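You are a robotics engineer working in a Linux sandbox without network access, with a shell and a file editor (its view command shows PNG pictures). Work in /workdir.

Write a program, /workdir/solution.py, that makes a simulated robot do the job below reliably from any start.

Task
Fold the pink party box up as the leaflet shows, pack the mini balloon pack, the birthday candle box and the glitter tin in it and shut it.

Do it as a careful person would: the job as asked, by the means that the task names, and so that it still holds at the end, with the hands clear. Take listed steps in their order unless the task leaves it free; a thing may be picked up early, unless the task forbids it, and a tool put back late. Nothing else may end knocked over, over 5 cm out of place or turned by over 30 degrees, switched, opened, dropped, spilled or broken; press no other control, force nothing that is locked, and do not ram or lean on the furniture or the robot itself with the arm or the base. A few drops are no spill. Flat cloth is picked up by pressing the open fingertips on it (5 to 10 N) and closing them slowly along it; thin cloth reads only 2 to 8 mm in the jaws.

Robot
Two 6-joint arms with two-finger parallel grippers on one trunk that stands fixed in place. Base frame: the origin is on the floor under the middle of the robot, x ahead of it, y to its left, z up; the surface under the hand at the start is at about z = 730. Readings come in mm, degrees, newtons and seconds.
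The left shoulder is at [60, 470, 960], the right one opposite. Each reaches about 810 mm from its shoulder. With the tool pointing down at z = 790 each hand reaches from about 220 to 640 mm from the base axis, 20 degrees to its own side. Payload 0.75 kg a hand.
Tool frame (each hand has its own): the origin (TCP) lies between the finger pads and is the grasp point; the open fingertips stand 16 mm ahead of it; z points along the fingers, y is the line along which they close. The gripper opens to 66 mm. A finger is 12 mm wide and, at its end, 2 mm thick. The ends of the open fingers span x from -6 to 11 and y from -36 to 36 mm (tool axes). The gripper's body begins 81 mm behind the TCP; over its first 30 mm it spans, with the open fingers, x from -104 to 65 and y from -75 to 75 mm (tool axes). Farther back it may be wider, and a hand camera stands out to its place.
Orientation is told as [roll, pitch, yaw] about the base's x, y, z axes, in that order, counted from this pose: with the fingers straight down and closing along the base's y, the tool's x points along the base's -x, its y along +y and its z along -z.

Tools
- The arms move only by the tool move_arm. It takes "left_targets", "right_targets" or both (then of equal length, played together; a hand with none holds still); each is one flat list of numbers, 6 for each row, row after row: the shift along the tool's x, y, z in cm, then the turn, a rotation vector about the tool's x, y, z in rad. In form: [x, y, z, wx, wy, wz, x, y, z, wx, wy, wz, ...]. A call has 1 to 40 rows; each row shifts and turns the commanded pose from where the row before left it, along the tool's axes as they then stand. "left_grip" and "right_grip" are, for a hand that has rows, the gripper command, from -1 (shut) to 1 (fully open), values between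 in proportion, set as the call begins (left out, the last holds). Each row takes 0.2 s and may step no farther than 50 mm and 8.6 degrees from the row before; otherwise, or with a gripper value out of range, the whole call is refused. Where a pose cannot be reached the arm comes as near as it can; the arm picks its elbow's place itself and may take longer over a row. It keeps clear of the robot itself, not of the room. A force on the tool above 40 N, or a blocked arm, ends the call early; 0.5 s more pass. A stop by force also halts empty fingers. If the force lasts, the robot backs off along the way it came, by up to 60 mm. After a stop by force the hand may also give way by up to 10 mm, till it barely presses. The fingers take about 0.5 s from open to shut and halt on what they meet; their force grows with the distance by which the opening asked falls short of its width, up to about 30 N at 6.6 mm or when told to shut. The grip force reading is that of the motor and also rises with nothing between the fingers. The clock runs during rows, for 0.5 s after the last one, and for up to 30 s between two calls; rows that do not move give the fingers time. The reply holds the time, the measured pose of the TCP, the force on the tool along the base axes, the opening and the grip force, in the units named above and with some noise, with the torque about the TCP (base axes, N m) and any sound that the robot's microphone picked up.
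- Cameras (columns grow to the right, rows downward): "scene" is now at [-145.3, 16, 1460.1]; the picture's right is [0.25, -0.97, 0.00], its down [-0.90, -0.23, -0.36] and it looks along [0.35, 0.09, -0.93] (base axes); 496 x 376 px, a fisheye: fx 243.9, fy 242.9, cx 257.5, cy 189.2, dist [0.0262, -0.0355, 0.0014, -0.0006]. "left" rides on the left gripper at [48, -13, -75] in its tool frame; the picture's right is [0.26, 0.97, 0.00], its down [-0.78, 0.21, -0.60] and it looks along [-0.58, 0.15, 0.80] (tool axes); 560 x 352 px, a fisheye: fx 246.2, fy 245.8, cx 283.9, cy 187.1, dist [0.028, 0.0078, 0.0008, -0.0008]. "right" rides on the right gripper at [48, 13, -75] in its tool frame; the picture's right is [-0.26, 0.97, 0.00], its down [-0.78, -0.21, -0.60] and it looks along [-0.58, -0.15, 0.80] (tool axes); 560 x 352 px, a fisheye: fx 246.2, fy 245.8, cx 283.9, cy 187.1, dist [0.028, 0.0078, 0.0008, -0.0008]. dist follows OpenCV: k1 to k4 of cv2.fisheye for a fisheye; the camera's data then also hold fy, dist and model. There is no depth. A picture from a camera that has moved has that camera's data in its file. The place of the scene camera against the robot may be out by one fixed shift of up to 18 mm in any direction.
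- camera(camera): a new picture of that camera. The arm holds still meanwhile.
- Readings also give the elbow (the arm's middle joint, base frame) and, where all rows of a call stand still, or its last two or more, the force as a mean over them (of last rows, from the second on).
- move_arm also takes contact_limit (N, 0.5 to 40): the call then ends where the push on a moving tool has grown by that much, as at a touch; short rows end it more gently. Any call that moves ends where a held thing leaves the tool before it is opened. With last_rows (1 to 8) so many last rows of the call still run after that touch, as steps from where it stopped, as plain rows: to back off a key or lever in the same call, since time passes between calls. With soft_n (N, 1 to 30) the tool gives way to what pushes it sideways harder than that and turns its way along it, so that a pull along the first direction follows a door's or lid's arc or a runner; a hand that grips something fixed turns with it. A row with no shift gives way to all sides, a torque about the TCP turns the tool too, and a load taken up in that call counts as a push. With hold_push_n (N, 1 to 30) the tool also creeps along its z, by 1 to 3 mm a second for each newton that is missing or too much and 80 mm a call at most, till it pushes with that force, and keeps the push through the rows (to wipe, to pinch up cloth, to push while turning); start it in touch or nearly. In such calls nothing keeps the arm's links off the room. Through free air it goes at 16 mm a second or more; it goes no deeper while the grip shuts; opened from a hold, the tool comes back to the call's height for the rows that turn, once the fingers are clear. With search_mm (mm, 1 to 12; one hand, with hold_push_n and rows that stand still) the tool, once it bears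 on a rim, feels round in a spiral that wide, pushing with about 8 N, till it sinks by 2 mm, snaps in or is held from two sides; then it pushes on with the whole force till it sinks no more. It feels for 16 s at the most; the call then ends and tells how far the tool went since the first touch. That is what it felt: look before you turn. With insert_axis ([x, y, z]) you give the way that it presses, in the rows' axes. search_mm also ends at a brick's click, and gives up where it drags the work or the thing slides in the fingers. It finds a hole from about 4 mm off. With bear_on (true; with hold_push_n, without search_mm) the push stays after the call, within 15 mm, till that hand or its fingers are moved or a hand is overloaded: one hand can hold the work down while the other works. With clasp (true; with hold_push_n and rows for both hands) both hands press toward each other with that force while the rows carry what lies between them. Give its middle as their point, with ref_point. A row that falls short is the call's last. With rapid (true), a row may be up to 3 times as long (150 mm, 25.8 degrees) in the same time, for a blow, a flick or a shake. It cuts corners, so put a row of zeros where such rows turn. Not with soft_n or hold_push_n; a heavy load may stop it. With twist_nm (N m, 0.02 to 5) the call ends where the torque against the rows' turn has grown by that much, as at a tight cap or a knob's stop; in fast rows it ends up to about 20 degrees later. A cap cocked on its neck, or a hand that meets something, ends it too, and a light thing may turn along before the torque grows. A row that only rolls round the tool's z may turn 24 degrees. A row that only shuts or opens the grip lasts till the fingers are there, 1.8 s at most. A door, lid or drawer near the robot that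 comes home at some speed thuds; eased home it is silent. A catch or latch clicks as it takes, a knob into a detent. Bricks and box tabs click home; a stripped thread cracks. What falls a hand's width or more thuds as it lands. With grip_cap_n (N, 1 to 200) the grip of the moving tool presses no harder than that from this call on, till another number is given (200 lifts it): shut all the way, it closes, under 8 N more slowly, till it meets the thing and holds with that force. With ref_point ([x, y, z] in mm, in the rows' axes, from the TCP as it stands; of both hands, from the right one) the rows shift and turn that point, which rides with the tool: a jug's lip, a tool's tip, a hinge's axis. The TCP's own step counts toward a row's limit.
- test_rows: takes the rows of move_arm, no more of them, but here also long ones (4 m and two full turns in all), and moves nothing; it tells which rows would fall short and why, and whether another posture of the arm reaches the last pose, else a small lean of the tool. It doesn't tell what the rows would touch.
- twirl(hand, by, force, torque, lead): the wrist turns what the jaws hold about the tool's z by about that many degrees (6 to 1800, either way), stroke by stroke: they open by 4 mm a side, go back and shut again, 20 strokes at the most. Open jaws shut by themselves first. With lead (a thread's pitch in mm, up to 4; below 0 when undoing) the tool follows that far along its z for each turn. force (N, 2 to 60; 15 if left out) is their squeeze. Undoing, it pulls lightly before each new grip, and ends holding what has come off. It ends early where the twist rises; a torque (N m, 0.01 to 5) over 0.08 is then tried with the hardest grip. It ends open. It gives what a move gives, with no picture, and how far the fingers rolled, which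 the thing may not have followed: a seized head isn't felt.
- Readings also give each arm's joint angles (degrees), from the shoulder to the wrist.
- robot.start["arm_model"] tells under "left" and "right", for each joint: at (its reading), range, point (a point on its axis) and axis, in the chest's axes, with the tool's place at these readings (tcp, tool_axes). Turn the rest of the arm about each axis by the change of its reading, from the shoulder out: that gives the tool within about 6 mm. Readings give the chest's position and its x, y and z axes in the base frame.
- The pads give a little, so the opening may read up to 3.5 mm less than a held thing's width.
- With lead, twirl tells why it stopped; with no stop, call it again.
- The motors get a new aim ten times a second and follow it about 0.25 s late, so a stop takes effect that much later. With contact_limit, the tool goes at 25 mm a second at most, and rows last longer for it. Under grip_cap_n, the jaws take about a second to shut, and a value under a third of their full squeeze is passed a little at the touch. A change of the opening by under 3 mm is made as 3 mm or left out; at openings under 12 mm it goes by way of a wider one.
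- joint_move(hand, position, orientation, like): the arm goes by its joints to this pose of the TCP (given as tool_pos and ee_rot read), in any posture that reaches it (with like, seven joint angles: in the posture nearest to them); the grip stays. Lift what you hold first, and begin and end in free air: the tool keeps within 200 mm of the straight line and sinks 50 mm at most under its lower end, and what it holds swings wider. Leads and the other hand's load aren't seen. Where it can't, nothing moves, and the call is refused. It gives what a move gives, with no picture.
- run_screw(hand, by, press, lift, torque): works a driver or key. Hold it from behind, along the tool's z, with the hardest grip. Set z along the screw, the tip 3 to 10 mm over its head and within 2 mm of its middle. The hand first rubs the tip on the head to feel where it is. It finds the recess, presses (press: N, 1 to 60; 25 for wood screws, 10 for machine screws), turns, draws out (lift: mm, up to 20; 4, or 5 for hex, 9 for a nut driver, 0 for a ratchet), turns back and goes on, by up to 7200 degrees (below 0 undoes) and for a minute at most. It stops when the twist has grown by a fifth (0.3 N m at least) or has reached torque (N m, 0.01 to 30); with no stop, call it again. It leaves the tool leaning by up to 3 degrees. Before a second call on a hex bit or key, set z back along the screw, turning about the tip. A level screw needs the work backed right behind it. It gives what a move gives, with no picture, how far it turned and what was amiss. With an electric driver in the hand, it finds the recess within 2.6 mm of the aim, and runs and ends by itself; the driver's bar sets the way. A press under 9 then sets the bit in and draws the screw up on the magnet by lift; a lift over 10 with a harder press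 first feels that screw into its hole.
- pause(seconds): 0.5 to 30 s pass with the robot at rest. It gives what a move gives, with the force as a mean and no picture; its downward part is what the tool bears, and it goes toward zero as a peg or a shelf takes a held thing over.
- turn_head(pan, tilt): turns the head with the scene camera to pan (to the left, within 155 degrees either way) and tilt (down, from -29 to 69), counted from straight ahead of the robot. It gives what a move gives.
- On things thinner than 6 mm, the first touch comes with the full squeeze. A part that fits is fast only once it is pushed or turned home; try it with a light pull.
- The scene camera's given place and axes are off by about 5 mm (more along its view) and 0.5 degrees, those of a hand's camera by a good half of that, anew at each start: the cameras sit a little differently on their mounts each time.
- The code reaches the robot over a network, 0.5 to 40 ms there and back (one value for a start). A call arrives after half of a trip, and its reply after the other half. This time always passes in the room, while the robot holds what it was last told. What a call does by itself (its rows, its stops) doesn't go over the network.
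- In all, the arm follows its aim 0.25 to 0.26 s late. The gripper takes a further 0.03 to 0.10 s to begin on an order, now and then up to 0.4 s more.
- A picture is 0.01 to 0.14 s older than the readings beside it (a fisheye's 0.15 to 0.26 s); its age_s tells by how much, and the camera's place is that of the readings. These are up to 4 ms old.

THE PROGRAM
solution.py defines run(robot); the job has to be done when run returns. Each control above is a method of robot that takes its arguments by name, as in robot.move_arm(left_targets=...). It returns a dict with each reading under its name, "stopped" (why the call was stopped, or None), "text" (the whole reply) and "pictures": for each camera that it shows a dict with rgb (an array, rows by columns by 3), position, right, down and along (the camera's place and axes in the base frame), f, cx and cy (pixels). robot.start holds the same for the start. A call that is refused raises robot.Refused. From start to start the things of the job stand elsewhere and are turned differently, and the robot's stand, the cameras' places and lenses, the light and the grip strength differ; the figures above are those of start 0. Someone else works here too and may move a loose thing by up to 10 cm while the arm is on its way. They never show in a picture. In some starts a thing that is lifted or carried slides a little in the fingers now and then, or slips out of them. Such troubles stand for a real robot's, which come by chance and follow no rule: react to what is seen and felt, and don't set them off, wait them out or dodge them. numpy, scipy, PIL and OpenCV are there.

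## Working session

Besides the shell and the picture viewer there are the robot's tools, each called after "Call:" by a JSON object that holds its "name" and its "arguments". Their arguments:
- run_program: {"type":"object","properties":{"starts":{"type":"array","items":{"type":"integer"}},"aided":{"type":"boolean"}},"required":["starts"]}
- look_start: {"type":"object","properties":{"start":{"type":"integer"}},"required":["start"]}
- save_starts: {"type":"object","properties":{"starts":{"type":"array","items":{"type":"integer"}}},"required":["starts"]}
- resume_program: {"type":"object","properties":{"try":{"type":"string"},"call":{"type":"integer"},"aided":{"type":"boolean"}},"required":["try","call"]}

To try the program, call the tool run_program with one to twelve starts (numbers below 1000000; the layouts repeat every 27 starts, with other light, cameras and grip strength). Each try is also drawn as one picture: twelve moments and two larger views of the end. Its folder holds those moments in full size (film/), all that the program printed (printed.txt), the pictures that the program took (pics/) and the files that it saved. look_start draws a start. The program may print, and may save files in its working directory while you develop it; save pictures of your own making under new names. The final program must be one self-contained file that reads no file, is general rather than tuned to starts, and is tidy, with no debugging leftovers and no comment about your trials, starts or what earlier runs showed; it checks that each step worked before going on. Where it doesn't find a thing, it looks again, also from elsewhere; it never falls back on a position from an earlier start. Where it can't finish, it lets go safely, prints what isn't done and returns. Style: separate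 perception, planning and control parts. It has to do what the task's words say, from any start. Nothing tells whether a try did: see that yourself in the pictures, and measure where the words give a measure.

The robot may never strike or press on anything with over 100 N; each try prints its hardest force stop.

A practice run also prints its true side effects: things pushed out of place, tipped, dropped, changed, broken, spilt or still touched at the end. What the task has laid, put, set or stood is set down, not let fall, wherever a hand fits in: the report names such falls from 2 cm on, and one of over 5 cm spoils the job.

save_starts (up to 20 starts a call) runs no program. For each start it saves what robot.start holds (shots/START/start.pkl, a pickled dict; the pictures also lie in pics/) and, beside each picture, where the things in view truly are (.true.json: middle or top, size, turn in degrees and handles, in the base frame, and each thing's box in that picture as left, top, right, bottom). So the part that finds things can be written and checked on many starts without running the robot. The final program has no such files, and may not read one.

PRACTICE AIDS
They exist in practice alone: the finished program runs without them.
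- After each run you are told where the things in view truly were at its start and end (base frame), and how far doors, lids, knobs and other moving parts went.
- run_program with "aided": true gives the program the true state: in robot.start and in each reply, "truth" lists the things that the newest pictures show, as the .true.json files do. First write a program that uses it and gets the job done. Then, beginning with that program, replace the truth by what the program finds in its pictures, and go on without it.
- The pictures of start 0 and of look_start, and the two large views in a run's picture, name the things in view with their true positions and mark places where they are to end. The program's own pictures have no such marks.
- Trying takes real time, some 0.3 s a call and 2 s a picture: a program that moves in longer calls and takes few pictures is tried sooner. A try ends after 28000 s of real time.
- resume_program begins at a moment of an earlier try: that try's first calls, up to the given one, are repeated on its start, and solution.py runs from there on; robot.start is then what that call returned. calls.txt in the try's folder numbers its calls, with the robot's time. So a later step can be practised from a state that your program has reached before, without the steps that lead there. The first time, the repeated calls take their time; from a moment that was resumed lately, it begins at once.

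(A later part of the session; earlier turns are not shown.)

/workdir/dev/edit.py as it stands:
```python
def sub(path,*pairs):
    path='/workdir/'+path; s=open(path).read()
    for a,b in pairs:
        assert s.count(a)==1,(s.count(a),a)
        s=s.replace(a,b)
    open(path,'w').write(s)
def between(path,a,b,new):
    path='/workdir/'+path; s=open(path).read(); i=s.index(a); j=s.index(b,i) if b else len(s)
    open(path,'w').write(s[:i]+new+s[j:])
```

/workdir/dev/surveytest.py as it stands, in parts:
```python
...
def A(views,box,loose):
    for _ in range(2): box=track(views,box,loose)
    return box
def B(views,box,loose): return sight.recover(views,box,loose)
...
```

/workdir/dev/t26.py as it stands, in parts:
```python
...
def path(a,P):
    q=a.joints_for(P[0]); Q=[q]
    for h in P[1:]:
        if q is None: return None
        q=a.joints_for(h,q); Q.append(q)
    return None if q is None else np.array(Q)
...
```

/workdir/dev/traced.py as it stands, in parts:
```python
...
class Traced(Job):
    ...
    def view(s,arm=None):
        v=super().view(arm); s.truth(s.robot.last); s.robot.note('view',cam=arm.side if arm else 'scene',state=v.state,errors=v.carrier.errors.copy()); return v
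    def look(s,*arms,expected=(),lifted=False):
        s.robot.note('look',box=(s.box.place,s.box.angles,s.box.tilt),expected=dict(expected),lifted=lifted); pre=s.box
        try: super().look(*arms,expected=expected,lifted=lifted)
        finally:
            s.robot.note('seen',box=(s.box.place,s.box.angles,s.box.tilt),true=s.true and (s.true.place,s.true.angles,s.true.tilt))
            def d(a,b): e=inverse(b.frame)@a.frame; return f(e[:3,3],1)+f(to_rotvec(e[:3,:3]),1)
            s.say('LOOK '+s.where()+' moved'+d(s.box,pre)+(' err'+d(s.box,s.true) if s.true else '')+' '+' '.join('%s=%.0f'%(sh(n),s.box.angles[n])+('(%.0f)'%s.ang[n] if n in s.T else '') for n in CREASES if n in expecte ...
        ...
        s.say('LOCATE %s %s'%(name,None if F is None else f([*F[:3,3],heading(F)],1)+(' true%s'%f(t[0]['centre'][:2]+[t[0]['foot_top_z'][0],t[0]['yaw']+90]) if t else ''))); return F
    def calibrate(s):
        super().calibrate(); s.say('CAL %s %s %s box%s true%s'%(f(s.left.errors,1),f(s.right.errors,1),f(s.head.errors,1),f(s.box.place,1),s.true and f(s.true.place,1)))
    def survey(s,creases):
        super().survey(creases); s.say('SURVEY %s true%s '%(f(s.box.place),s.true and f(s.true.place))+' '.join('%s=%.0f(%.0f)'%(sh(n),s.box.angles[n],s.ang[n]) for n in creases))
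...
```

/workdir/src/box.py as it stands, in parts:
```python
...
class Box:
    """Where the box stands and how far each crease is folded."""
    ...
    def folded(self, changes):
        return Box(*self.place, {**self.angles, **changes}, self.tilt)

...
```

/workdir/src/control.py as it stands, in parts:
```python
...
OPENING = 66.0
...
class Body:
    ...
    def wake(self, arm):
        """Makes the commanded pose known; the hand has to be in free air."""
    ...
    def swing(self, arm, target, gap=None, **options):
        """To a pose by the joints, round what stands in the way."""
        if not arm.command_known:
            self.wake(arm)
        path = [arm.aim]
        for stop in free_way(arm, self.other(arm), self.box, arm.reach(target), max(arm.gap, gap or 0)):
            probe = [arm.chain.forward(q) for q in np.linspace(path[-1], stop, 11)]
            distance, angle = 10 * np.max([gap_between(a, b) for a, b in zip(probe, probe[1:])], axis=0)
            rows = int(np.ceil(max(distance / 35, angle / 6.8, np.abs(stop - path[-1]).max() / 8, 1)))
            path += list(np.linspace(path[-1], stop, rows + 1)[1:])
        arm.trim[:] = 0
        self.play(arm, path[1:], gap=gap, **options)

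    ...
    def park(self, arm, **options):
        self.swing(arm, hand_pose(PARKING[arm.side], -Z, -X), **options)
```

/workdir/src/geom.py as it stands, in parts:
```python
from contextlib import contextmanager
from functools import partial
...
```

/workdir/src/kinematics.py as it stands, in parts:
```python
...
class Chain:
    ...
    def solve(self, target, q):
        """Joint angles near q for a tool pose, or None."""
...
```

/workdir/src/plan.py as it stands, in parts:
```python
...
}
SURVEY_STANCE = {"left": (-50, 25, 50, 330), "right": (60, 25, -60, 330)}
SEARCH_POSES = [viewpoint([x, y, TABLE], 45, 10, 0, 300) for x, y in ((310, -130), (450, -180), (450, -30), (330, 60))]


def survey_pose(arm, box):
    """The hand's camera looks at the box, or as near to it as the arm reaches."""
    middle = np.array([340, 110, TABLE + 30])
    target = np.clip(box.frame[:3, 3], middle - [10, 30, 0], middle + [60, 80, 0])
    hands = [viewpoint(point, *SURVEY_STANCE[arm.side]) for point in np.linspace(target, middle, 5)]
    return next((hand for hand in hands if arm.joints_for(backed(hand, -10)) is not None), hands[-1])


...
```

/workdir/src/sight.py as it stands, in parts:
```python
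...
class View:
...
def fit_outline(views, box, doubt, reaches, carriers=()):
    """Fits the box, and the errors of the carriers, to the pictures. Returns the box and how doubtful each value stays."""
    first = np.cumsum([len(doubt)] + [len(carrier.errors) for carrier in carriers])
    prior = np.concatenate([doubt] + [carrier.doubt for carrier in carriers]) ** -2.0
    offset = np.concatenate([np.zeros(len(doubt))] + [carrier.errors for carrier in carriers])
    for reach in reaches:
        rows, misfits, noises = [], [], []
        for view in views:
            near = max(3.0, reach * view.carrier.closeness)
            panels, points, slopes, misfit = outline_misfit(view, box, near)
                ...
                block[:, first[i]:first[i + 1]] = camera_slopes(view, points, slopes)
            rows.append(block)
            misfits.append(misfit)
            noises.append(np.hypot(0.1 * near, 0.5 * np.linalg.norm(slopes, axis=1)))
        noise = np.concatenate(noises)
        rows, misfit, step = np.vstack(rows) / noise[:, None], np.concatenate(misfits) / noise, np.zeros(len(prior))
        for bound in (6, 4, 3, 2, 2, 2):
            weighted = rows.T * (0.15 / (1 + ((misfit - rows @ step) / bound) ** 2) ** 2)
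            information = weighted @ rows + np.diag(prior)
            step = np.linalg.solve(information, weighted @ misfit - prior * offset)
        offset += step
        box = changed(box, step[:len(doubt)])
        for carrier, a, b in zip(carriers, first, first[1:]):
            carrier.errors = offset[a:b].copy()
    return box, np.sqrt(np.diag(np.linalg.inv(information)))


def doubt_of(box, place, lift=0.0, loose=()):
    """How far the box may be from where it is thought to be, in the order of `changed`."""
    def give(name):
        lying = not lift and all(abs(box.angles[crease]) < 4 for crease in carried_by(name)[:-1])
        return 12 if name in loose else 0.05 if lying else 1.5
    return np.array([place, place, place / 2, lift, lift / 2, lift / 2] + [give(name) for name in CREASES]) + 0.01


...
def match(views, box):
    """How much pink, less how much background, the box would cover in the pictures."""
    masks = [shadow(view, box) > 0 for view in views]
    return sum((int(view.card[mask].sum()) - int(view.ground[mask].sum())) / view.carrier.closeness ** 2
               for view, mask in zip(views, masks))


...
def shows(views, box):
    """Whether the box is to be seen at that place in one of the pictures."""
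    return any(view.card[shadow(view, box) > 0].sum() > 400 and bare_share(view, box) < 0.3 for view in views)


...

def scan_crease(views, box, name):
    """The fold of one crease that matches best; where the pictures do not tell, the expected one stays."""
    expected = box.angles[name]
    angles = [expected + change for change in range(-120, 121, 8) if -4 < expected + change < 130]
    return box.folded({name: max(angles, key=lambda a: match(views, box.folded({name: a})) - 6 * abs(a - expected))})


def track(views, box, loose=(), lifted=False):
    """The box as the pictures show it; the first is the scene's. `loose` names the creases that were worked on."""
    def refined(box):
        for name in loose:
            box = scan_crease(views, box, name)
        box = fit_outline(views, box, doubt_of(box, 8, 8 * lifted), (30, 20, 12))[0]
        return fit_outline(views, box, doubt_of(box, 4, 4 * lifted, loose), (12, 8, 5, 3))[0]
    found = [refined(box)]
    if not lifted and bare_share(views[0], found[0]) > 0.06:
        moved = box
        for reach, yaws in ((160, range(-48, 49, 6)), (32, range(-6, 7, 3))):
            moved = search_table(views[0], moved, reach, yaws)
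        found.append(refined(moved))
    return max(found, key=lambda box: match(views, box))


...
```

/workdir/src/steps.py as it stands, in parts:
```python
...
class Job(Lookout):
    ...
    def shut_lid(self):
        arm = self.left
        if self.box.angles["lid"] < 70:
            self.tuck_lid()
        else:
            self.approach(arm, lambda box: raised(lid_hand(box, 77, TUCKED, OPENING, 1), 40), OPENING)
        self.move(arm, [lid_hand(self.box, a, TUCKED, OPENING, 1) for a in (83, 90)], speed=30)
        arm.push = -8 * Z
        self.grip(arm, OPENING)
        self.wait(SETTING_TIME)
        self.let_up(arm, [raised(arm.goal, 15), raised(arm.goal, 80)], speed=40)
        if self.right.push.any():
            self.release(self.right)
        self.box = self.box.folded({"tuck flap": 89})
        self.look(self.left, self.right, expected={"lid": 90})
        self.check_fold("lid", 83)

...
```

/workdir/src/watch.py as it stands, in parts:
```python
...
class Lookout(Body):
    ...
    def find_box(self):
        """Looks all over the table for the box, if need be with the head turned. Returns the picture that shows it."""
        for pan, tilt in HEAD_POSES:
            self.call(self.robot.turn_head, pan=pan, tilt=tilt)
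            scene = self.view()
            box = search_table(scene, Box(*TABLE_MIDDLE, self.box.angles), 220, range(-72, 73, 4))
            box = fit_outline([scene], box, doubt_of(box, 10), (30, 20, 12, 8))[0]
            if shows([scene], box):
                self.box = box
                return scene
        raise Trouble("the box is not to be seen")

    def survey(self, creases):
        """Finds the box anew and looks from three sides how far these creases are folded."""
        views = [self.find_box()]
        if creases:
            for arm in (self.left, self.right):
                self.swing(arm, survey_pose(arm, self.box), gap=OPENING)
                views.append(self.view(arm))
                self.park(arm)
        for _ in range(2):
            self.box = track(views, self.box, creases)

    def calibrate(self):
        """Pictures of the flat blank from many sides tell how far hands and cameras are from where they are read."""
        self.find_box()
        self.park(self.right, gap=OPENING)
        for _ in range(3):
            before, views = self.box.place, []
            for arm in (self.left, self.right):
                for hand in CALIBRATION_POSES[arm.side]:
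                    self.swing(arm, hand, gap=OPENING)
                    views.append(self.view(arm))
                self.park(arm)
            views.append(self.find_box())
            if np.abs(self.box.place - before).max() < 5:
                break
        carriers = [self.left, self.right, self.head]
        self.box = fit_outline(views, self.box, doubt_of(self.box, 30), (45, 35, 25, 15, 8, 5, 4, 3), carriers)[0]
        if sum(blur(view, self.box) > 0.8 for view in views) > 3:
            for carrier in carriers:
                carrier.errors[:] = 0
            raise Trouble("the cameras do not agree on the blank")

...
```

```bash
cd /workdir; python3 - <<'E'
import sys; sys.path.insert(0,'dev')
from edit import *
between('src/sight.py','def scan_crease','def track','''def scan_crease(views, box, name, expected):
    """The fold of one crease that matches best; where the pictures do not tell, the expected one stays."""
    angles = [expected] + [expected + change for change in range(-104, 105, 8) if -4 < expected + change < 108]
    return box.folded({name: max(angles, key=lambda a: match(views, box.folded({name: a})) - 6 * abs(a - expected))})


''')
sub('src/sight.py',('''    def refined(box):
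        for name in loose:
            box = scan_crease(views, box, name)
        box = fit_outline(views, box, doubt_of(box, 8, 8 * lifted), (30, 20, 12))[0]
        return fit_outline(views, box, doubt_of(box, 4, 4 * lifted, loose), (12, 8, 5, 3))[0]
''','''    def refined(guess):
        for name in loose:
            guess = scan_crease(views, guess, name, box.angles[name])
        guess = fit_outline(views, guess, doubt_of(guess, 8, 8 * lifted), (30, 20, 12))
        return fit_outline(views, guess, doubt_of(guess, 4, 4 * lifted, loose), (12, 8, 5, 3))
'''),
('''    return max(found, key=lambda box: match(views, box))
''','''    return max(found, key=lambda guess: match(views, guess))


def recover(views, box, loose):
    """Tracks a box that lies on the table after a mishap: first for its place, then for its folds."""
    place = track(views, Box(*box.place, box.angles), loose).place
    return track(views, Box(*place, box.angles), 2 * loose)
'''),
('''    """Fits the box, and the errors of the carriers, to the pictures. Returns the box and how doubtful each value stays."""''','''    """The box fitted to the pictures; the errors of the carriers are fitted along with it."""'''),
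('''    return box, np.sqrt(np.diag(np.linalg.inv(information)))''','''    return box'''),
('''            information = weighted @ rows + np.diag(prior)
            step = np.linalg.solve(information, weighted @ misfit - prior * offset)''','''            step = np.linalg.solve(weighted @ rows + np.diag(prior), weighted @ misfit - prior * offset)'''))
between('src/watch.py','    def survey','    def calibrate','''    def survey(self, creases):
        """Looks from all sides where the box is and how far these creases are folded."""
        views = [self.view()]
        for arm in (self.left, self.right):
            for stance in (OVERVIEW, SIDE_VIEW):
                self.swing(arm, survey_pose(arm, self.box, stance), gap=OPENING)
                views.append(self.view(arm))
            self.park(arm)
        box = recover(views, self.box, creases)
        if not shows(views, box):
            views[0] = self.find_box()
            box = recover(views, self.box, creases)
        self.box = box

''')
sub('src/watch.py',("(30, 20, 12, 8))[0]","(30, 20, 12, 8))"),("carriers)[0]","carriers)"))
sub('src/plan.py',('''SURVEY_STANCE = {"left": (-50, 25, 50, 330), "right": (60, 25, -60, 330)}
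''','''OVERVIEW = {"left": (-50, 25, 50, 330), "right": (60, 25, -60, 330)}
SIDE_VIEW = {"left": (-90, 55, -60, 300), "right": (90, 55, 60, 300)}
'''),("def survey_pose(arm, box):","def survey_pose(arm, box, stance):"),("*SURVEY_STANCE[arm.side])","*stance[arm.side])"))
sub('src/control.py',('''        if not arm.command_known:
            self.wake(arm)
''','''        if not arm.command_known:
            with suppress(Trouble):
                self.wake(arm)
'''))
sub('src/geom.py',("import contextmanager","import contextmanager, suppress"))
sub('src/steps.py',('''        self.box = self.box.folded({"tuck flap": 89})
        self.look(self.left, self.right, expected={"lid": 90})
''','''        self.box = self.box.folded({"lid": 90, "tuck flap": 89})
        self.swing(arm, survey_pose(arm, self.box, SIDE_VIEW))
        self.look(arm, self.right, expected={"lid": 90})
'''))
E
grep -n "fit_outline" src/*.py dev/traced.py dev/dry2.py
(python3 dev/surveytest.py B 0 2 > /tmp/a0.txt & python3 dev/surveytest.py B 1 2 > /tmp/a1.txt; wait); cat /tmp/a0.txt /tmp/a1.txt | sort
```

```text
src/sight.py:157:def fit_outline(views, box, doubt, reaches, carriers=()):
src/sight.py:244:        guess = fit_outline(views, guess, doubt_of(guess, 8, 8 * lifted), (30, 20, 12))
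src/sight.py:245:        return fit_outline(views, guess, doubt_of(guess, 4, 4 * lifted, loose), (12, 8, 5, 3))
src/watch.py:45:            box = fit_outline([scene], box, doubt_of(box, 10), (30, 20, 12, 8))
src/watch.py:80:        self.box = fit_outline(views, self.box, doubt_of(self.box, 30), (45, 35, 25, 15, 8, 5, 4, 3), carriers)
077_start44:284 | [1 3 0]  | [1 3 0]  | [1 3 0]  2s
077_start44:351 | [1 4 0] rwt=38(46) | [1 4 0] rwt=37(46) | [1 4 0] rwt=37(46) 2s
087_start72:448 | [5 -0 0]  | [5 -0 -0]  | [5 -0 0]  3s
088_start94:295 | [-5 3 0]  | [-5 3 0]  | [-5 3 0]  2s
088_start97:294 | [6 1 0] lwt=23(78) liw=5(101) | [6 1 0] lwt=23(78) liw=4(101) | [6 1 0] lwt=23(78) liw=4(101) 2s
088_start97:356 | [5 0 0] lwt=18(82) liw=-1(97) | [5 0 0] lwt=18(82) liw=-1(97) | [5 0 0] lwt=18(82) liw=-1(97) 2s
088_start97:418 | [6 1 0] lwt=36(83) liw=-1(96) | [5 1 0] lwt=22(83) liw=-2(96) | [6 1 0] lwt=29(83) liw=-1(96) 2s
089_start94:295 | [-6 3 0]  | [-6 3 0]  | [-6 3 0]  3s
092_start110:118 | [6 -0 0]  | [6 -0 0]  | [6 -0 0]  3s
092_start110:170 | [7 -1 0]  | [7 -1 0]  | [7 -1 0]  2s
092_start110:633 | [5 4 -0] lid=40(74) tf=0(101) | [6 4 -0] lid=38(74) tf=0(101) | BAD[-101 -8 2] lid=-1(74) tf=5(101) 2s
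092_start111:161 | [-5 2 0]  | [-5 2 0]  | [-5 2 0]  2s
092_start111:248 | [-4 2 0]  | [-4 2 0]  | [-4 2 0]  2s
092_start111:535 | [-4 1 0]  | [-4 1 0]  | [-4 1 0]  3s
092_start112:166 | [6 -3 -0] bw=-2(11) fw=114(81) row=9(0) | [6 -3 -0] bw=-2(11) fw=114(81) row=9(0) | [6 -3 -0] bw=-2(11) fw=108(81) row=9(0) 4s
092_start112:307 | [2 -5 -0]  | [2 -5 -0]  | [2 -5 -0] rfe=88(80) 3s
092_start112:514 | [2 -4 -0]  | [2 -4 -0]  | [2 -4 -0]  3s
092_start113:150 | [0 4 0]  | [0 4 0]  | [0 4 0]  2s
092_start113:327 | [1 3 0]  | [1 3 0]  | [1 3 0]  3s
```

```bash
cd /workdir; cat dev/dry2.py | head -60; timeout 500 python3 dev/dry2.py 0 | tail -15; cat dev/scenario.txt
```

```text
from dry import *
import control,room
orig=room.free_way
def fw(arm,other,box,end,gap,margin=24.):
    t=time.time(); way=orig(arm,other,box,end,gap); T=cKDTree(box_points(box)); N=cKDTree(arm_points(other,other.aim,other.gap))
    Q=[q for a,b in zip([arm.aim]+way,way) for q in np.linspace(a,b,int(np.abs(b-a).max()/2)+3)]
    C=np.array([[T.query(P)[0].min(),room_left(P),N.query(P)[0].min()] for P in(arm_points(arm,q,gap) for q in Q)])
    lo=C.min(0); e=np.minimum(C[0],C[-1]); fr=inspect.currentframe()
    while not fr.f_code.co_filename.endswith(('steps.py','dry.py')) or fr.f_code.co_name in('approach',): fr=fr.f_back
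    if (lo<np.minimum(e-3,[21,17,34])).any() or time.time()-t>6: sys.stderr.write('   %s %s n%d lo%s ends%s %.1fs\n'%(fr.f_code.co_name,arm.side,len(way),lo,e,time.time()-t))
    return way
control.free_way=fw
for n in map(int,sys.argv[1:]):
    g=Dry(n); t0=time.time(); p=g.box.place
    try:
        import io,contextlib
        with contextlib.redirect_stdout(io.StringIO()): g.run()
    except Trouble as e:
        import traceback; print('   ',[x.name for x in traceback.extract_tb(e.__traceback__)][2:],e)
    print(n,p,' '.join('%s/%s %.0f'%(*k,v) for k,v in g.worst.items() if v<12 and k[1]!='arms'),'%.0fs'%(time.time()-t0),flush=True)
0 [308. 209.  -8.] raise_side/blank 6 hover_over/goods 11 14s
look:hand_over:1 look:pack:3 play:tuck_lid:3
look:take_back_wall:1 play:fold_ear:3 play:crimp_flap:2
play:crease_right_flap:2 play:raise_side:4 play:bend_flap:4
look:crease_left_flap:1 play:draw_ears:8 play:tuck_lid:4   close_right_side right n1 lo[ 6.  70.  54.5] ends[ 9.3 70.  84.5] 0.1s
```

Call:
{"name": "run_program", "arguments": {"starts": [110,111,112,113], "aided": true}}

```text
start 110: the program ran to its end; ended at 1056 s after 642 calls; force stops 0; side effects: none; picture: runs/093_start110/film.png
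truly, at the start (base frame, mm): pink party box middle [350.0, 254.0, 731.0], turned -94.0 degrees; mini balloon pack middle [300.0, -98.0, 747.0], turned 54.0 degrees; pink party box inside top [354.0, 253.0, 733.0], turned -94.0 degrees; birthday candle box middle [430.0, -207.0, 747.0], turned 47.0 degrees; glitter tin middle [365.0, -152.0, 747.0], turned 50.0 degrees; goods board middle [365.0, -152.0, 734.0], turned 50.0 degrees; pink party box right outer wall middle [343.0, 143.0, 731.0], turned to -0.0 degrees (shut 90.0, open 0.0); pink party box right inner wall middle [339.0, 82.0, 731.0], turned to -0.0 degrees (shut 90.0, open 0.0); pink party box right back ear middle [421.0, 147.0, 731.0], turned to 0.0 degrees (shut 90.0, open 0.0); pink party box right wall top middle [341.0, 112.0, 731.0], turned to -0.0 degrees (shut 90.0, open 0.0); pink party box back wall middle [429.0, 249.0, 731.0], turned to -0.0 degrees (shut 90.0, open 0.0); pink party box right front ear middle [266.0, 156.0, 731.0], turned to -0.0 degrees (shut 90.0, open 0.0); pink party box front wall middle [271.0, 258.0, 731.0], turned to 0.0 degrees (shut 90.0, open 0.0); pink party box right lid wing middle [501.0, 152.0, 731.0], turned to 0.0 degrees (shut 90.0, open 0.0); pink party box lid middle [506.0, 244.0, 731.0], turned to -0.0 degrees (shut 90.0, open 0.0); pink party box left outer wall middle [357.0, 364.0, 731.0], turned to -0.0 degrees (shut 90.0, open 0.0)
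truly, at the end (base frame, mm): pink party box inside top [317.0, 108.0, 733.0], turned -90.0 degrees; goods board middle [365.0, -152.0, 734.0], turned 50.0 degrees; pink party box right wall top middle [313.0, 28.0, 787.0], turned to 82.0 degrees (shut 90.0, open 0.0); pink party box right outer wall middle [313.0, 24.0, 759.0], turned to 89.5 degrees (shut 90.0, open 0.0); pink party box right inner wall middle [313.0, 32.0, 761.0], turned to 97.2 degrees (shut 90.0, open 0.0); pink party box right lid wing middle [314.0, 38.0, 764.0], turned to 96.3 degrees (shut 90.0, open 0.0); pink party box left wall top middle [314.0, 188.0, 787.0], turned to 81.8 degrees (shut 90.0, open 0.0); pink party box left outer wall middle [314.0, 191.0, 759.0], turned to 89.5 degrees (shut 90.0, open 0.0); pink party box left inner wall middle [314.0, 184.0, 761.0], turned to 97.4 degrees (shut 90.0, open 0.0); pink party box left front ear middle [284.0, 188.0, 758.0], turned to 89.4 degrees (shut 90.0, open 0.0); pink party box lid middle [314.0, 108.0, 784.0], turned to 91.5 degrees (shut 90.0, open 0.0); pink party box back wall middle [364.0, 108.0, 759.0], turned to 91.1 degrees (shut 90.0, open 0.0); pink party box front wall middle [261.0, 108.0, 759.0], turned to 89.3 degrees (shut 90.0, open 0.0); pink party box tuck flap middle [264.0, 108.0, 758.0], turned to 88.0 degrees (shut 90.0, open 0.0); box leaflet middle [600.0, 625.0, 863.0], turned -97.0 degrees; link lead middle [640.0, -147.0, 733.0]
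truly, parts that move: pink party box right outer wall turns from 90 (shut) to 0 (open) degrees: -0 at the start, -6.8 to 90.5 on the way, 89.5 at the end; pink party box right inner wall turns from 90 (shut) to 0 (open) degrees: -0 at the start, -3.6 to 109.9 on the way, 97.2 at the end; pink party box right back ear turns from 90 (shut) to 0 (open) degrees: 0 at the start, -1.4 to 139.9 on the way, 89.6 at the end; pink party box right wall top turns from 90 (shut) to 0 (open) degrees: -0 at the start, -1.6 to 99.4 on the way, 82 at the end; pink party box back wall turns from 90 (shut) to 0 (open) degrees: -0 at the start, -0.2 to 135.9 on the way, 91.1 at the end; pink party box right front ear turns from 90 (shut) to 0 (open) degrees: -0 at the start, -7.5 to 135.7 on the way, 89.4 at the end; pink party box front wall turns from 90 (shut) to 0 (open) degrees: 0 at the start, 0 to 138.7 on the way, 89.3 at the end; pink party box right lid wing turns from 90 (shut) to 0 (open) degrees: 0 at the start, -9.6 to 162.6 on the way, 96.3 at the end
Trouble in raising the front and back walls: injected
Trouble in packing the candle box: injected
Trouble in shutting the lid: injected
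The box is folded, packed and shut.

start 111: the program ran to its end; ended at 1104 s after 657 calls; force stops 0; side effects: none; picture: runs/093_start111/film.png
truly, at the start (base frame, mm): pink party box middle [349.0, 233.0, 731.0], turned -81.0 degrees; mini balloon pack middle [282.0, -198.0, 747.0], turned 126.0 degrees; pink party box inside top [353.0, 234.0, 733.0], turned -81.0 degrees; birthday candle box middle [427.0, -109.0, 747.0], turned 119.0 degrees; glitter tin middle [355.0, -154.0, 747.0], turned 122.0 degrees; pink party box back wall middle [427.0, 246.0, 731.0], turned to -0.0 degrees (shut 90.0, open 0.0); pink party box right outer wall middle [366.0, 124.0, 731.0], turned to -0.0 degrees (shut 90.0, open 0.0); pink party box front wall middle [271.0, 221.0, 731.0], turned to 0.0 degrees (shut 90.0, open 0.0); pink party box right back ear middle [442.0, 145.0, 731.0], turned to 0.0 degrees (shut 90.0, open 0.0); goods board middle [355.0, -154.0, 734.0], turned 122.0 degrees; pink party box right wall top middle [371.0, 93.0, 731.0], turned to -0.0 degrees (shut 90.0, open 0.0); pink party box right front ear middle [288.0, 120.0, 731.0], turned to -0.0 degrees (shut 90.0, open 0.0); pink party box left outer wall middle [331.0, 343.0, 731.0], turned to -0.0 degrees (shut 90.0, open 0.0); pink party box right inner wall middle [376.0, 64.0, 731.0], turned to -0.0 degrees (shut 90.0, open 0.0); pink party box left back ear middle [409.0, 347.0, 731.0], turned to 0.0 degrees (shut 90.0, open 0.0); pink party box lid middle [503.0, 258.0, 731.0], turned to -0.0 degrees (shut 90.0, open 0.0)
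truly, at the end (base frame, mm): pink party box inside top [324.0, 109.0, 733.0], turned -90.0 degrees; goods board middle [355.0, -154.0, 734.0], turned 122.0 degrees; pink party box right wall top middle [321.0, 29.0, 787.0], turned to 82.3 degrees (shut 90.0, open 0.0); pink party box right outer wall middle [321.0, 25.0, 759.0], turned to 89.5 degrees (shut 90.0, open 0.0); pink party box right inner wall middle [321.0, 33.0, 761.0], turned to 96.9 degrees (shut 90.0, open 0.0); pink party box right lid wing middle [321.0, 39.0, 764.0], turned to 95.8 degrees (shut 90.0, open 0.0); pink party box left wall top middle [320.0, 189.0, 787.0], turned to 84.0 degrees (shut 90.0, open 0.0); pink party box left outer wall middle [320.0, 192.0, 759.0], turned to 89.5 degrees (shut 90.0, open 0.0); pink party box left inner wall middle [320.0, 185.0, 761.0], turned to 95.3 degrees (shut 90.0, open 0.0); pink party box left front ear middle [291.0, 189.0, 758.0], turned to 89.4 degrees (shut 90.0, open 0.0); pink party box lid middle [321.0, 109.0, 784.0], turned to 91.3 degrees (shut 90.0, open 0.0); pink party box back wall middle [371.0, 109.0, 759.0], turned to 91.2 degrees (shut 90.0, open 0.0); pink party box tuck flap middle [272.0, 109.0, 758.0], turned to 88.2 degrees (shut 90.0, open 0.0); pink party box front wall middle [269.0, 109.0, 759.0], turned to 89.2 degrees (shut 90.0, open 0.0); box leaflet middle [659.0, 565.0, 863.0], turned -99.0 degrees; link lead middle [640.0, -147.0, 733.0]
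truly, parts that move: pink party box back wall turns from 90 (shut) to 0 (open) degrees: -0 at the start, -0.2 to 135.2 on the way, 91.2 at the end; pink party box right outer wall turns from 90 (shut) to 0 (open) degrees: -0 at the start, -6.6 to 90.5 on the way, 89.5 at the end; pink party box front wall turns from 90 (shut) to 0 (open) degrees: 0 at the start, 0 to 138.5 on the way, 89.2 at the end; pink party box right back ear turns from 90 (shut) to 0 (open) degrees: 0 at the start, -0.9 to 140.7 on the way, 90 at the end; pink party box right wall top turns from 90 (shut) to 0 (open) degrees: -0 at the start, -2 to 99.4 on the way, 82.3 at the end; pink party box right front ear turns from 90 (shut) to 0 (open) degrees: -0 at the start, -5.1 to 144.6 on the way, 90 at the end; pink party box left outer wall turns from 90 (shut) to 0 (open) degrees: -0 at the start, -0.2 to 90.5 on the way, 89.5 at the end; pink party box right inner wall turns from 90 (shut) to 0 (open) degrees: -0 at the start, -3.7 to 108.5 on the way, 96.9 at the end
Trouble in raising the front and back walls: injected
Trouble in folding in the ears: injected
Trouble in folding the lid's flaps: injected
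The box is folded, packed and shut.

start 112: the program ran to its end; ended at 1068 s after 616 calls; force stops 0; side effects: none; picture: runs/093_start112/film.png
truly, at the start (base frame, mm): pink party box middle [366.0, 293.0, 731.0], turned -107.0 degrees; mini balloon pack middle [505.0, -31.0, 747.0], turned -20.0 degrees; pink party box inside top [370.0, 292.0, 733.0], turned -107.0 degrees; birthday candle box middle [435.0, -185.0, 747.0], turned -27.0 degrees; glitter tin middle [470.0, -108.0, 747.0], turned -24.0 degrees; goods board middle [470.0, -108.0, 734.0], turned -24.0 degrees; pink party box right inner wall middle [316.0, 128.0, 731.0], turned to -0.0 degrees (shut 90.0, open 0.0); pink party box right wall top middle [325.0, 157.0, 731.0], turned to -0.0 degrees (shut 90.0, open 0.0); pink party box left back ear middle [470.0, 368.0, 731.0], turned to 0.0 degrees (shut 90.0, open 0.0); pink party box back wall middle [442.0, 270.0, 731.0], turned to -0.0 degrees (shut 90.0, open 0.0); pink party box left outer wall middle [399.0, 399.0, 731.0], turned to -0.0 degrees (shut 90.0, open 0.0); pink party box left wall top middle [408.0, 428.0, 731.0], turned to -0.0 degrees (shut 90.0, open 0.0); pink party box right back ear middle [411.0, 172.0, 731.0], turned to 0.0 degrees (shut 90.0, open 0.0); pink party box right outer wall middle [334.0, 187.0, 731.0], turned to -0.0 degrees (shut 90.0, open 0.0); pink party box left front ear middle [322.0, 413.0, 731.0], turned to -0.0 degrees (shut 90.0, open 0.0); pink party box front wall middle [291.0, 316.0, 731.0], turned to 0.0 degrees (shut 90.0, open 0.0)
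truly, at the end (base frame, mm): pink party box inside top [328.0, 109.0, 733.0], turned -95.0 degrees; pink party box right wall top middle [317.0, 29.0, 787.0], turned to 83.2 degrees (shut 90.0, open 0.0); pink party box right outer wall middle [316.0, 26.0, 759.0], turned to 89.5 degrees (shut 90.0, open 0.0); pink party box right inner wall middle [317.0, 33.0, 761.0], turned to 96.0 degrees (shut 90.0, open 0.0); pink party box right lid wing middle [318.0, 39.0, 764.0], turned to 93.4 degrees (shut 90.0, open 0.0); goods board middle [470.0, -108.0, 734.0], turned -24.0 degrees; pink party box left wall top middle [332.0, 189.0, 787.0], turned to 83.6 degrees (shut 90.0, open 0.0); pink party box left outer wall middle [332.0, 192.0, 759.0], turned to 89.5 degrees (shut 90.0, open 0.0); pink party box left front ear middle [303.0, 192.0, 758.0], turned to 89.4 degrees (shut 90.0, open 0.0); pink party box left inner wall middle [332.0, 185.0, 761.0], turned to 95.6 degrees (shut 90.0, open 0.0); pink party box lid middle [325.0, 109.0, 784.0], turned to 91.3 degrees (shut 90.0, open 0.0); pink party box back wall middle [375.0, 104.0, 759.0], turned to 91.3 degrees (shut 90.0, open 0.0); pink party box tuck flap middle [276.0, 114.0, 758.0], turned to 88.3 degrees (shut 90.0, open 0.0); pink party box front wall middle [273.0, 114.0, 759.0], turned to 89.2 degrees (shut 90.0, open 0.0)
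truly, parts that move: pink party box right inner wall turns from 90 (shut) to 0 (open) degrees: -0 at the start, -3.3 to 111.5 on the way, 96 at the end; pink party box right wall top turns from 90 (shut) to 0 (open) degrees: -0 at the start, -1.9 to 99.6 on the way, 83.2 at the end; pink party box left back ear turns from 90 (shut) to 0 (open) degrees: 0 at the start, -2 to 142.2 on the way, 89.4 at the end; pink party box back wall turns from 90 (shut) to 0 (open) degrees: -0 at the start, -0.2 to 136.2 on the way, 91.3 at the end; pink party box left outer wall turns from 90 (shut) to 0 (open) degrees: -0 at the start, -0.1 to 90.5 on the way, 89.5 at the end; pink party box left wall top turns from 90 (shut) to 0 (open) degrees: -0 at the start, -0 to 99.4 on the way, 83.6 at the end; pink party box right back ear turns from 90 (shut) to 0 (open) degrees: 0 at the start, -1.4 to 141 on the way, 89.6 at the end; pink party box right outer wall turns from 90 (shut) to 0 (open) degrees: -0 at the start, -6.9 to 90.4 on the way, 89.5 at the end
Trouble in raising the front and back walls: injected
Trouble in rolling the left wall: injected
Trouble in folding the lid's flaps: injected
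The box is folded, packed and shut.

start 113: the program ran to its end; ended at 1155 s after 687 calls; force stops 1, the hardest at 40 N; side effects: none; picture: runs/093_start113/film.png
truly, at the start (base frame, mm): pink party box middle [470.0, 286.0, 731.0], turned -87.0 degrees; mini balloon pack middle [491.0, -233.0, 747.0], turned 162.0 degrees; pink party box inside top [474.0, 286.0, 733.0], turned -87.0 degrees; birthday candle box middle [555.0, -76.0, 747.0], turned 155.0 degrees; glitter tin middle [523.0, -154.0, 747.0], turned 158.0 degrees; pink party box right front ear middle [398.0, 180.0, 731.0], turned to -0.0 degrees (shut 90.0, open 0.0); goods board middle [523.0, -154.0, 734.0], turned 158.0 degrees; pink party box front wall middle [391.0, 282.0, 731.0], turned to 0.0 degrees (shut 90.0, open 0.0); pink party box right outer wall middle [476.0, 175.0, 731.0], turned to -0.0 degrees (shut 90.0, open 0.0); pink party box right wall top middle [478.0, 145.0, 731.0], turned to -0.0 degrees (shut 90.0, open 0.0); pink party box right inner wall middle [479.0, 115.0, 731.0], turned to -0.0 degrees (shut 90.0, open 0.0); pink party box left front ear middle [387.0, 384.0, 731.0], turned to -0.0 degrees (shut 90.0, open 0.0); pink party box right back ear middle [553.0, 188.0, 731.0], turned to 0.0 degrees (shut 90.0, open 0.0); pink party box back wall middle [549.0, 291.0, 731.0], turned to -0.0 degrees (shut 90.0, open 0.0); pink party box left outer wall middle [464.0, 397.0, 731.0], turned to -0.0 degrees (shut 90.0, open 0.0); pink party box left wall top middle [462.0, 428.0, 731.0], turned to -0.0 degrees (shut 90.0, open 0.0)
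truly, at the end (base frame, mm): pink party box inside top [322.0, 102.0, 733.0], turned -88.0 degrees; pink party box right wall top middle [320.0, 22.0, 787.0], turned to 84.7 degrees (shut 90.0, open 0.0); pink party box right outer wall middle [320.0, 19.0, 759.0], turned to 89.5 degrees (shut 90.0, open 0.0); pink party box right inner wall middle [320.0, 26.0, 760.0], turned to 94.5 degrees (shut 90.0, open 0.0); pink party box right lid wing middle [321.0, 32.0, 764.0], turned to 95.4 degrees (shut 90.0, open 0.0); pink party box left wall top middle [315.0, 182.0, 787.0], turned to 83.0 degrees (shut 90.0, open 0.0); pink party box left outer wall middle [315.0, 186.0, 759.0], turned to 89.5 degrees (shut 90.0, open 0.0); goods board middle [523.0, -154.0, 734.0], turned 158.0 degrees; pink party box left inner wall middle [315.0, 178.0, 761.0], turned to 96.2 degrees (shut 90.0, open 0.0); pink party box lid middle [318.0, 102.0, 784.0], turned to 91.5 degrees (shut 90.0, open 0.0); pink party box left front ear middle [286.0, 181.0, 758.0], turned to 89.4 degrees (shut 90.0, open 0.0); pink party box back wall middle [369.0, 104.0, 759.0], turned to 91.2 degrees (shut 90.0, open 0.0); pink party box front wall middle [266.0, 100.0, 759.0], turned to 89.3 degrees (shut 90.0, open 0.0); pink party box tuck flap middle [269.0, 101.0, 758.0], turned to 88.0 degrees (shut 90.0, open 0.0)
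truly, parts that move: pink party box right front ear turns from 90 (shut) to 0 (open) degrees: -0 at the start, -4.7 to 136.3 on the way, 89.4 at the end; pink party box front wall turns from 90 (shut) to 0 (open) degrees: 0 at the start, 0 to 138.1 on the way, 89.3 at the end; pink party box right outer wall turns from 90 (shut) to 0 (open) degrees: -0 at the start, -5.7 to 90.5 on the way, 89.5 at the end; pink party box right wall top turns from 90 (shut) to 0 (open) degrees: -0 at the start, -2.8 to 99.5 on the way, 84.7 at the end; pink party box right inner wall turns from 90 (shut) to 0 (open) degrees: -0 at the start, -3.3 to 110.5 on the way, 94.5 at the end; pink party box left front ear turns from 90 (shut) to 0 (open) degrees: -0 at the start, -4.7 to 140.1 on the way, 89.4 at the end; pink party box right back ear turns from 90 (shut) to 0 (open) degrees: 0 at the start, -1.4 to 141.4 on the way, 89.4 at the end; pink party box back wall turns from 90 (shut) to 0 (open) degrees: -0 at the start, -0.4 to 136.4 on the way, 91.2 at the end
Trouble in raising the front and back walls: stopped in row 2 (left hand): the force on the tool passed its limit at 40 N (the readings are from after the stop)
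Trouble in raising the front and back walls: injected
Trouble in rolling the left wall: injected
Trouble in shutting the lid: injected
The box is folded, packed and shut.
```

```bash
cd /workdir; grep -n "STOP\|CLEAR\|INJECT\|SURVEY\|LOOK shut" runs/093_*/trace.txt | cut -c1-230
```

```text
runs/093_start110/trace.txt:81:122 179s INJECT ['look', 'hand_over', 0]
runs/093_start110/trace.txt:86:126 190s CLEAR injected
runs/093_start110/trace.txt:103:147 231s SURVEY [345 174 0] true[339 175 0] bw=0(0) fw=82(82) lwt=-0(0) row=4(2)
runs/093_start110/trace.txt:358:427 686s INJECT ['look', 'pack', 0]
runs/093_start110/trace.txt:369:437 700s CLEAR injected
runs/093_start110/trace.txt:386:458 743s SURVEY [337 114 44] true[331 113 44] 
runs/093_start110/trace.txt:513:601 966s INJECT ['play', 'tuck_lid', 0]
runs/093_start110/trace.txt:514:601 966s CLEAR injected
runs/093_start110/trace.txt:531:622 1014s SURVEY [321 106 -0] true[315 106 -0] lid=75(74) tf=95(101)
runs/093_start110/trace.txt:542:636 1046s LOOK shut_lid:604 moved[-0.7 3.0 0.0][-0.0 0.0 -0.3] err[6.1 -0.4 0.3][-0.1 -0.1 0.3] lid=87(92) lfe=84(89) lwt=90(82) liw=103(97)
runs/093_start110/trace.txt:543:636 1046s CLEAR None
runs/093_start111/trace.txt:100:145 221s INJECT ['look', 'take_back_wall', 0]
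runs/093_start111/trace.txt:105:149 233s CLEAR injected
runs/093_start111/trace.txt:122:170 276s SURVEY [319 191 -14] true[323 190 -14] bw=1(-0) fw=83(82) lwt=47(47) row=2(-0)
runs/093_start111/trace.txt:201:255 426s INJECT ['play', 'fold_ear', 0]
runs/093_start111/trace.txt:202:255 426s CLEAR injected
runs/093_start111/trace.txt:219:276 471s SURVEY [360 167 4] true[364 165 4] lfe=-1(-1) lbe=-1(-0) rfe=-4(-1) rbe=70(71)
runs/093_start111/trace.txt:343:415 687s roll_side:374<close_right_side r [-16 -68 26] e[3 1 6] g29.9 F[5 11 1] riw=49 STOP stopped in row 1 (right hand): the held thing left the tool; the commanded pose 
runs/093_start111/trace.txt:468:552 893s INJECT ['play', 'crimp_flap', 0]
runs/093_start111/trace.txt:469:552 893s CLEAR injected
runs/093_start111/trace.txt:486:573 944s SURVEY [317 136 1] true[321 134 1] tf=41(42) llwg=1(0) rlwg=56(57)
runs/093_start111/trace.txt:553:651 1091s LOOK shut_lid:604 moved[0.2 0.4 0.0][-0.0 -0.0 -0.4] err[-4.5 2.0 0.4][-0.0 -0.2 0.3] lid=86(91) rlwg=85(96)
runs/093_start111/trace.txt:554:651 1091s CLEAR None
runs/093_start112/trace.txt:105:149 226s INJECT ['play', 'crease_right_flap', 0]
runs/093_start112/trace.txt:111:154 240s CLEAR injected
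runs/093_start112/trace.txt:128:175 283s SURVEY [317 217 22] true[315 221 22] bw=0(11) fw=70(81) lwt=53(46) row=3(-0)
runs/093_start112/trace.txt:242:300 520s INJECT ['play', 'raise_side', 0]
runs/093_start112/trace.txt:243:300 520s CLEAR injected
runs/093_start112/trace.txt:260:321 567s SURVEY [352 128 3] true[350 133 3] low=38(36) lwt=40(47) liw=5(1) rfe=90(80) rbe=84(83)
runs/093_start112/trace.txt:430:507 856s INJECT ['play', 'bend_flap', 0]
runs/093_start112/trace.txt:431:507 856s CLEAR injected
runs/093_start112/trace.txt:448:528 906s SURVEY [322 102 -6] true[320 107 -6] tf=43(44) llwg=-0(0) rlwg=-1(-1)
runs/093_start112/trace.txt:518:610 1055s LOOK shut_lid:604 moved[0.1 -1.3 0.0][-0.0 0.0 -0.2] err[2.2 -4.0 0.4][0.0 -0.2 -0.4] lid=89(91) rlwg=79(93)
runs/093_start112/trace.txt:519:610 1055s CLEAR None
runs/093_start113/trace.txt:55:95 127s lever_front_wall:103<raise_long_walls l [-66 2 2] e[5 -0 -0] g60.6 F[2 -3 2]  STOP stopped in row 2 (left hand): the force on the tool passed its limit at 40 N (th
runs/093_start113/trace.txt:56:95 127s CLEAR stopped in row 2 (left hand): the force on the tool passed its limit at 40 N (the readings are from after the stop)
runs/093_start113/trace.txt:75:118 167s SURVEY [421 229 6] true[420 226 6] bw=-0(0) fw=0(0) lwt=1(-0) row=0(0)
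runs/093_start113/trace.txt:130:177 257s INJECT ['look', 'crease_left_flap', 0]
runs/093_start113/trace.txt:135:181 269s CLEAR injected
runs/093_start113/trace.txt:152:202 311s SURVEY [316 192 -11] true[315 188 -11] bw=0(-0) fw=82(81) lwt=2(1) row=2(-0)
runs/093_start113/trace.txt:295:363 596s INJECT ['play', 'draw_ears', 0]
runs/093_start113/trace.txt:296:363 596s CLEAR injected
runs/093_start113/trace.txt:313:384 645s SURVEY [347 151 -0] true[345 148 -1] low=43(41) lwt=35(41) liw=3(-0) rfe=78(78) rbe=83(84)
runs/093_start113/trace.txt:547:646 1065s INJECT ['play', 'tuck_lid', 0]
runs/093_start113/trace.txt:548:646 1065s CLEAR injected
runs/093_start113/trace.txt:565:667 1114s SURVEY [320 103 2] true[319 100 2] lid=70(70) tf=99(102)
runs/093_start113/trace.txt:576:681 1146s LOOK shut_lid:604 moved[-0.5 2.2 0.0][-0.0 0.0 -0.2] err[1.3 2.4 0.4][0.0 -0.1 0.0] lid=88(92) tf=84(88) lfe=85(89) lwt=90(83) liw=103(96) rlwg=86(95)
runs/093_start113/trace.txt:577:681 1146s CLEAR None
```

```bash
cd /workdir; sed -n '44,58p' runs/093_start113/trace.txt | cut -c1-170; echo; for d in runs/08[789]* runs/09[23]*; do grep -B1 "lever_front_wall:10[0-9]<" $d/trace.txt | grep -A1 "press<" | grep -v "^--" | sed 's/<raise_long_walls//; s/lever_front_wall//' | awk -v d=$d '{printf "%s %s|", (NR==1?substr(d,6):""), substr($0,index($0," l [")+2,60)} END{print ""}' | sed 's/STOP.*|/STOP|/' | cut -c1-260; done
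```

```text
82 116s drag_blank:88<raise_long_walls l [38 1 71] e[0 -1 -2] g66.0 F[-0 -0 -5] 
84 117s drag_blank:89<raise_long_walls 
85 117s LOOK drag_blank:89<raise_long_walls moved[0.8 0.8 0.0][0.0 -0.0 0.4] err[1.9 3.7 -0.3][0.1 -0.0 0.3] 
85 117s == lever_front_wall
86 120s swing<approach:39<lever_front_wall l [-69 2 46] e[-0 0 -0] g66.0 F[6 -7 -5] 
89 122s LOOK approach:40<lever_front_wall moved[0.4 0.2 -0.0][-0.0 0.0 -0.2] err[2.3 3.9 -0.3][0.0 -0.1 0.1] 
90 122s lever_front_wall:100<raise_long_walls l [-68 2 32] e[-0 -0 1] g66.0 F[1 -1 3] 
91 124s press<lever_front_wall:101<raise_long_walls l [-71 3 9] e[1 0 0] g66.0 F[-5 6 4] 
92 124s press<lever_front_wall:101<raise_long_walls l [-68 2 2] e[-0 -0 0] g66.0 F[-7 7 6] 
93 125s press<lever_front_wall:101<raise_long_walls l [-68 2 2] e[0 -0 0] g65.4 F[-7 6 15] 
94 126s press<lever_front_wall:101<raise_long_walls l [-68 2 2] e[0 -0 0] g65.2 F[-8 8 22] 
95 127s lever_front_wall:103<raise_long_walls l [-66 2 2] e[5 -0 -0] g60.6 F[2 -3 2]  STOP stopped in row 2 (left hand): the force on the tool passed its limit at 40 N (t
95 127s CLEAR stopped in row 2 (left hand): the force on the tool passed its limit at 40 N (the readings are from after the stop)
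96 128s back_out:626<clear_hands r [-133 -361 278] e[0 0 0] g66.0 F[2 2 2] 
97 129s back_out:627<clear_hands r [-133 -361 278] e[-0 -0 -0] g66.0 F[2 2 1] 

















089_start104  [-70 -1 9] e[-0 -1 0] g66.0 F[-5 3 4] |  [-65 -0 3] e[1 -0 2] g66.0 F[-5 3 11] |  [-65 -0 2] e[1 -0 1] g66.0 F[-6 6 21] |  [-65 0 2] e[1 -0 -0] g66.0 F[-3 1 21] |  [-65 1 3] e[-0 1 0] g55.2 F[4 -1 20]  box[363 223 -6 0]|  [-70 31 11] e[1 -1 1] g6
089_start82  [-68 -0 9] e[-1 0 0] g66.0 F[-4 7 4] |  [-66 -4 1] e[1 -0 0] g66.0 F[-5 5 3] |  [-65 -4 1] e[1 -1 -0] g66.0 F[-4 5 16] |  [-65 -4 1] e[2 -0 0] g66.0 F[-5 5 24] |  [-64 -3 2] e[2 0 0] g59.0 F[6 -2 18] |  [-69 31 10] e[0 0 1] g66.0 F[-5 6 4] |  [-67
089_start83  [-65 -2 9] e[0 -1 0] g66.0 F[-6 4 3] |  [-62 -2 2] e[-0 -1 1] g66.0 F[-7 5 8] |  [-62 -2 2] e[-0 -0 1] g66.0 F[-4 4 20] |  [-62 -2 2] e[-0 -0 -0] g66.0 F[-6 5 23] |  [-60 -1 2] e[1 0 0] g58.2 F[4 -1 20]  box[355 229 -3 0]|  [-67 29 10] e[-0 -1 0] 
089_start90  [-74 2 10] e[1 -1 -0] g65.9 F[-4 5 3] |  [-74 1 3] e[0 1 1] g65.9 F[-3 6 3] |  [-74 0 3] e[0 1 1] g65.9 F[-3 5 15] |  [-74 1 2] e[0 1 -0] g65.5 F[-0 2 19] |  [-72 0 2] e[2 -0 -0] g58.1 F[6 -3 20]  box[356 220 -2 0]|  [-76 35 10] e[-0 -0 0] g65.5 F
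089_start92  [-70 3 9] e[0 -0 -0] g66.0 F[-5 5 3] |  [-69 -0 2] e[0 -0 1] g66.0 F[-5 5 4] |  [-69 -0 1] e[1 -0 0] g65.8 F[-3 4 14] |  [-69 -0 1] e[0 -0 0] g65.6 F[2 -0 19] |  [-69 0 1] e[0 0 -0] g55.9 F[5 -4 15]  box[361 229 -2 0]|  [-71 34 8] e[1 -0 -2] g65.6
089_start94  [-79 3 10] e[-0 1 1] g65.9 F[-5 6 4] |  [-76 1 2] e[-1 -0 1] g65.9 F[-8 8 9] |  [-76 1 2] e[-1 -0 1] g65.9 F[-4 5 19] |  [-76 2 2] e[-1 0 -0] g65.9 F[-4 5 22] |  [-75 2 2] e[-2 0 -0] g54.7 F[3 -4 21]  box[371 224 8 0]|  [-81 33 10] e[0 -1 0] g65.9
089_start97  [-68 -1 9] e[0 -0 0] g66.1 F[-4 5 5] |  [-65 -1 2] e[-0 0 1] g66.1 F[-5 5 4] |  [-64 -0 1] e[-0 0 -0] g65.8 F[-6 6 14] |  [-64 -0 1] e[-0 1 -0] g65.8 F[-6 6 20] |  [-62 -0 1] e[5 -0 -0] g58.1 F[6 -3 19] |  [-70 31 10] e[0 -0 0] g65.8 F[-5 5 3] |  
089_start98  [-74 2 9] e[1 -0 0] g65.9 F[-5 5 4] |  [-70 1 2] e[1 -1 1] g65.9 F[-5 4 10] |  [-70 1 2] e[1 -0 1] g65.9 F[-4 2 20] |  [-70 1 2] e[1 -0 -0] g65.9 F[-3 4 27] |  [-70 1 2] e[-1 -0 -0] g56.3 F[2 -2 25]  box[356 211 0 0]|  [-74 32 10] e[2 -1 0] g65.7 
092_start110  [-67 -2 9] e[1 -1 0] g66.0 F[-6 4 3] |  [-64 -1 2] e[-1 0 1] g65.9 F[-7 5 7] |  [-64 -1 2] e[-0 0 1] g66.0 F[-6 5 19] |  [-64 -1 2] e[-0 0 0] g66.0 F[-6 2 20] |  [-63 0 3] e[3 1 0] g56.8 F[5 -2 17] |  [-69 30 10] e[1 -0 0] g66.0 F[-4 3 3] |  [-66
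092_start111  [-78 0 10] e[-0 -1 1] g66.1 F[-4 6 3] |  [-73 -0 2] e[0 -1 1] g66.1 F[-7 7 7] |  [-73 -0 2] e[0 -0 0] g66.1 F[-5 6 18] |  [-73 -0 2] e[0 -1 -0] g66.1 F[-4 6 22] |  [-73 0 2] e[2 1 0] g57.7 F[4 -2 19] |  [-79 32 10] e[-0 -1 1] g66.1 F[-3 5 3] |  [
092_start112  [-66 -2 9] e[1 0 -0] g66.0 F[-4 4 3] |  [-67 -4 3] e[-1 1 2] g66.0 F[-8 5 12] |  [-67 -4 3] e[-1 1 2] g66.0 F[-9 6 21] |  [-67 -4 3] e[-1 1 0] g66.0 F[-7 5 21] |  [-64 -4 3] e[3 -0 0] g57.6 F[8 -2 19]  box[367 239 -17 0]|  [-69 29 10] e[1 -0 -0] 
092_start113  [-71 2 9] e[2 -1 -0] g66.0 F[-6 5 3] |  [-68 2 2] e[-0 -0 0] g65.8 F[-6 5 4] |  [-68 2 2] e[1 -1 -0] g66.0 F[-3 2 13] |  [-67 2 2] e[1 -0 -0] g66.0 F[-2 2 20] |  [-67 2 2] e[2 0 0] g57.8 F[3 -1 23]  box[422 230 6 -0]|  [-73 32 9] e[2 -1 0] g65.8 
093_start110  [-67 -2 10] e[1 -1 1] g66.0 F[-5 5 4] |  [-62 -3 3] e[2 -2 2] g66.0 F[-3 2 3] |  [-62 -3 3] e[2 -2 1] g65.8 F[-4 1 15] |  [-62 -3 3] e[2 -2 -0] g65.8 F[1 -3 16] |  [-63 -1 3] e[1 1 -0] g57.9 F[5 -3 18] |  [-69 30 9] e[-0 -1 0] g66.0 F[-5 3 3] |  
093_start111  [-78 0 10] e[0 -1 1] g66.1 F[-4 6 3] |  [-75 -1 2] e[-0 -1 1] g66.1 F[-6 7 9] |  [-75 -1 2] e[-0 -1 1] g66.1 F[-5 5 18] |  [-75 -1 2] e[-0 -1 -0] g66.1 F[-0 -0 20] |  [-74 1 2] e[2 1 -0] g55.7 F[5 -5 17] |  [-79 31 11] e[0 -1 1] g65.5 F[-4 6 4] |
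093_start112  [-67 -1 10] e[0 1 0] g66.0 F[-6 4 4] |  [-67 -3 3] e[-1 1 2] g66.0 F[-9 6 12] |  [-66 -3 3] e[-1 1 2] g66.0 F[-6 4 23] |  [-66 -3 3] e[-1 1 -0] g66.0 F[-7 4 22] |  [-64 -3 4] e[3 -0 0] g58.8 F[8 -2 18] |  [-68 30 10] e[1 0 0] g66.0 F[-5 3 4] |  [
093_start113  [-71 3 9] e[1 0 0] g66.0 F[-5 6 4] |  [-68 2 2] e[-0 -0 0] g66.0 F[-7 7 6] |  [-68 2 2] e[0 -0 0] g65.4 F[-7 6 15] |  [-68 2 2] e[0 -0 0] g65.2 F[-8 8 22] |  [-66 2 2] e[5 -0 -0] g60.6 F[2 -3 2]  STOP|
```

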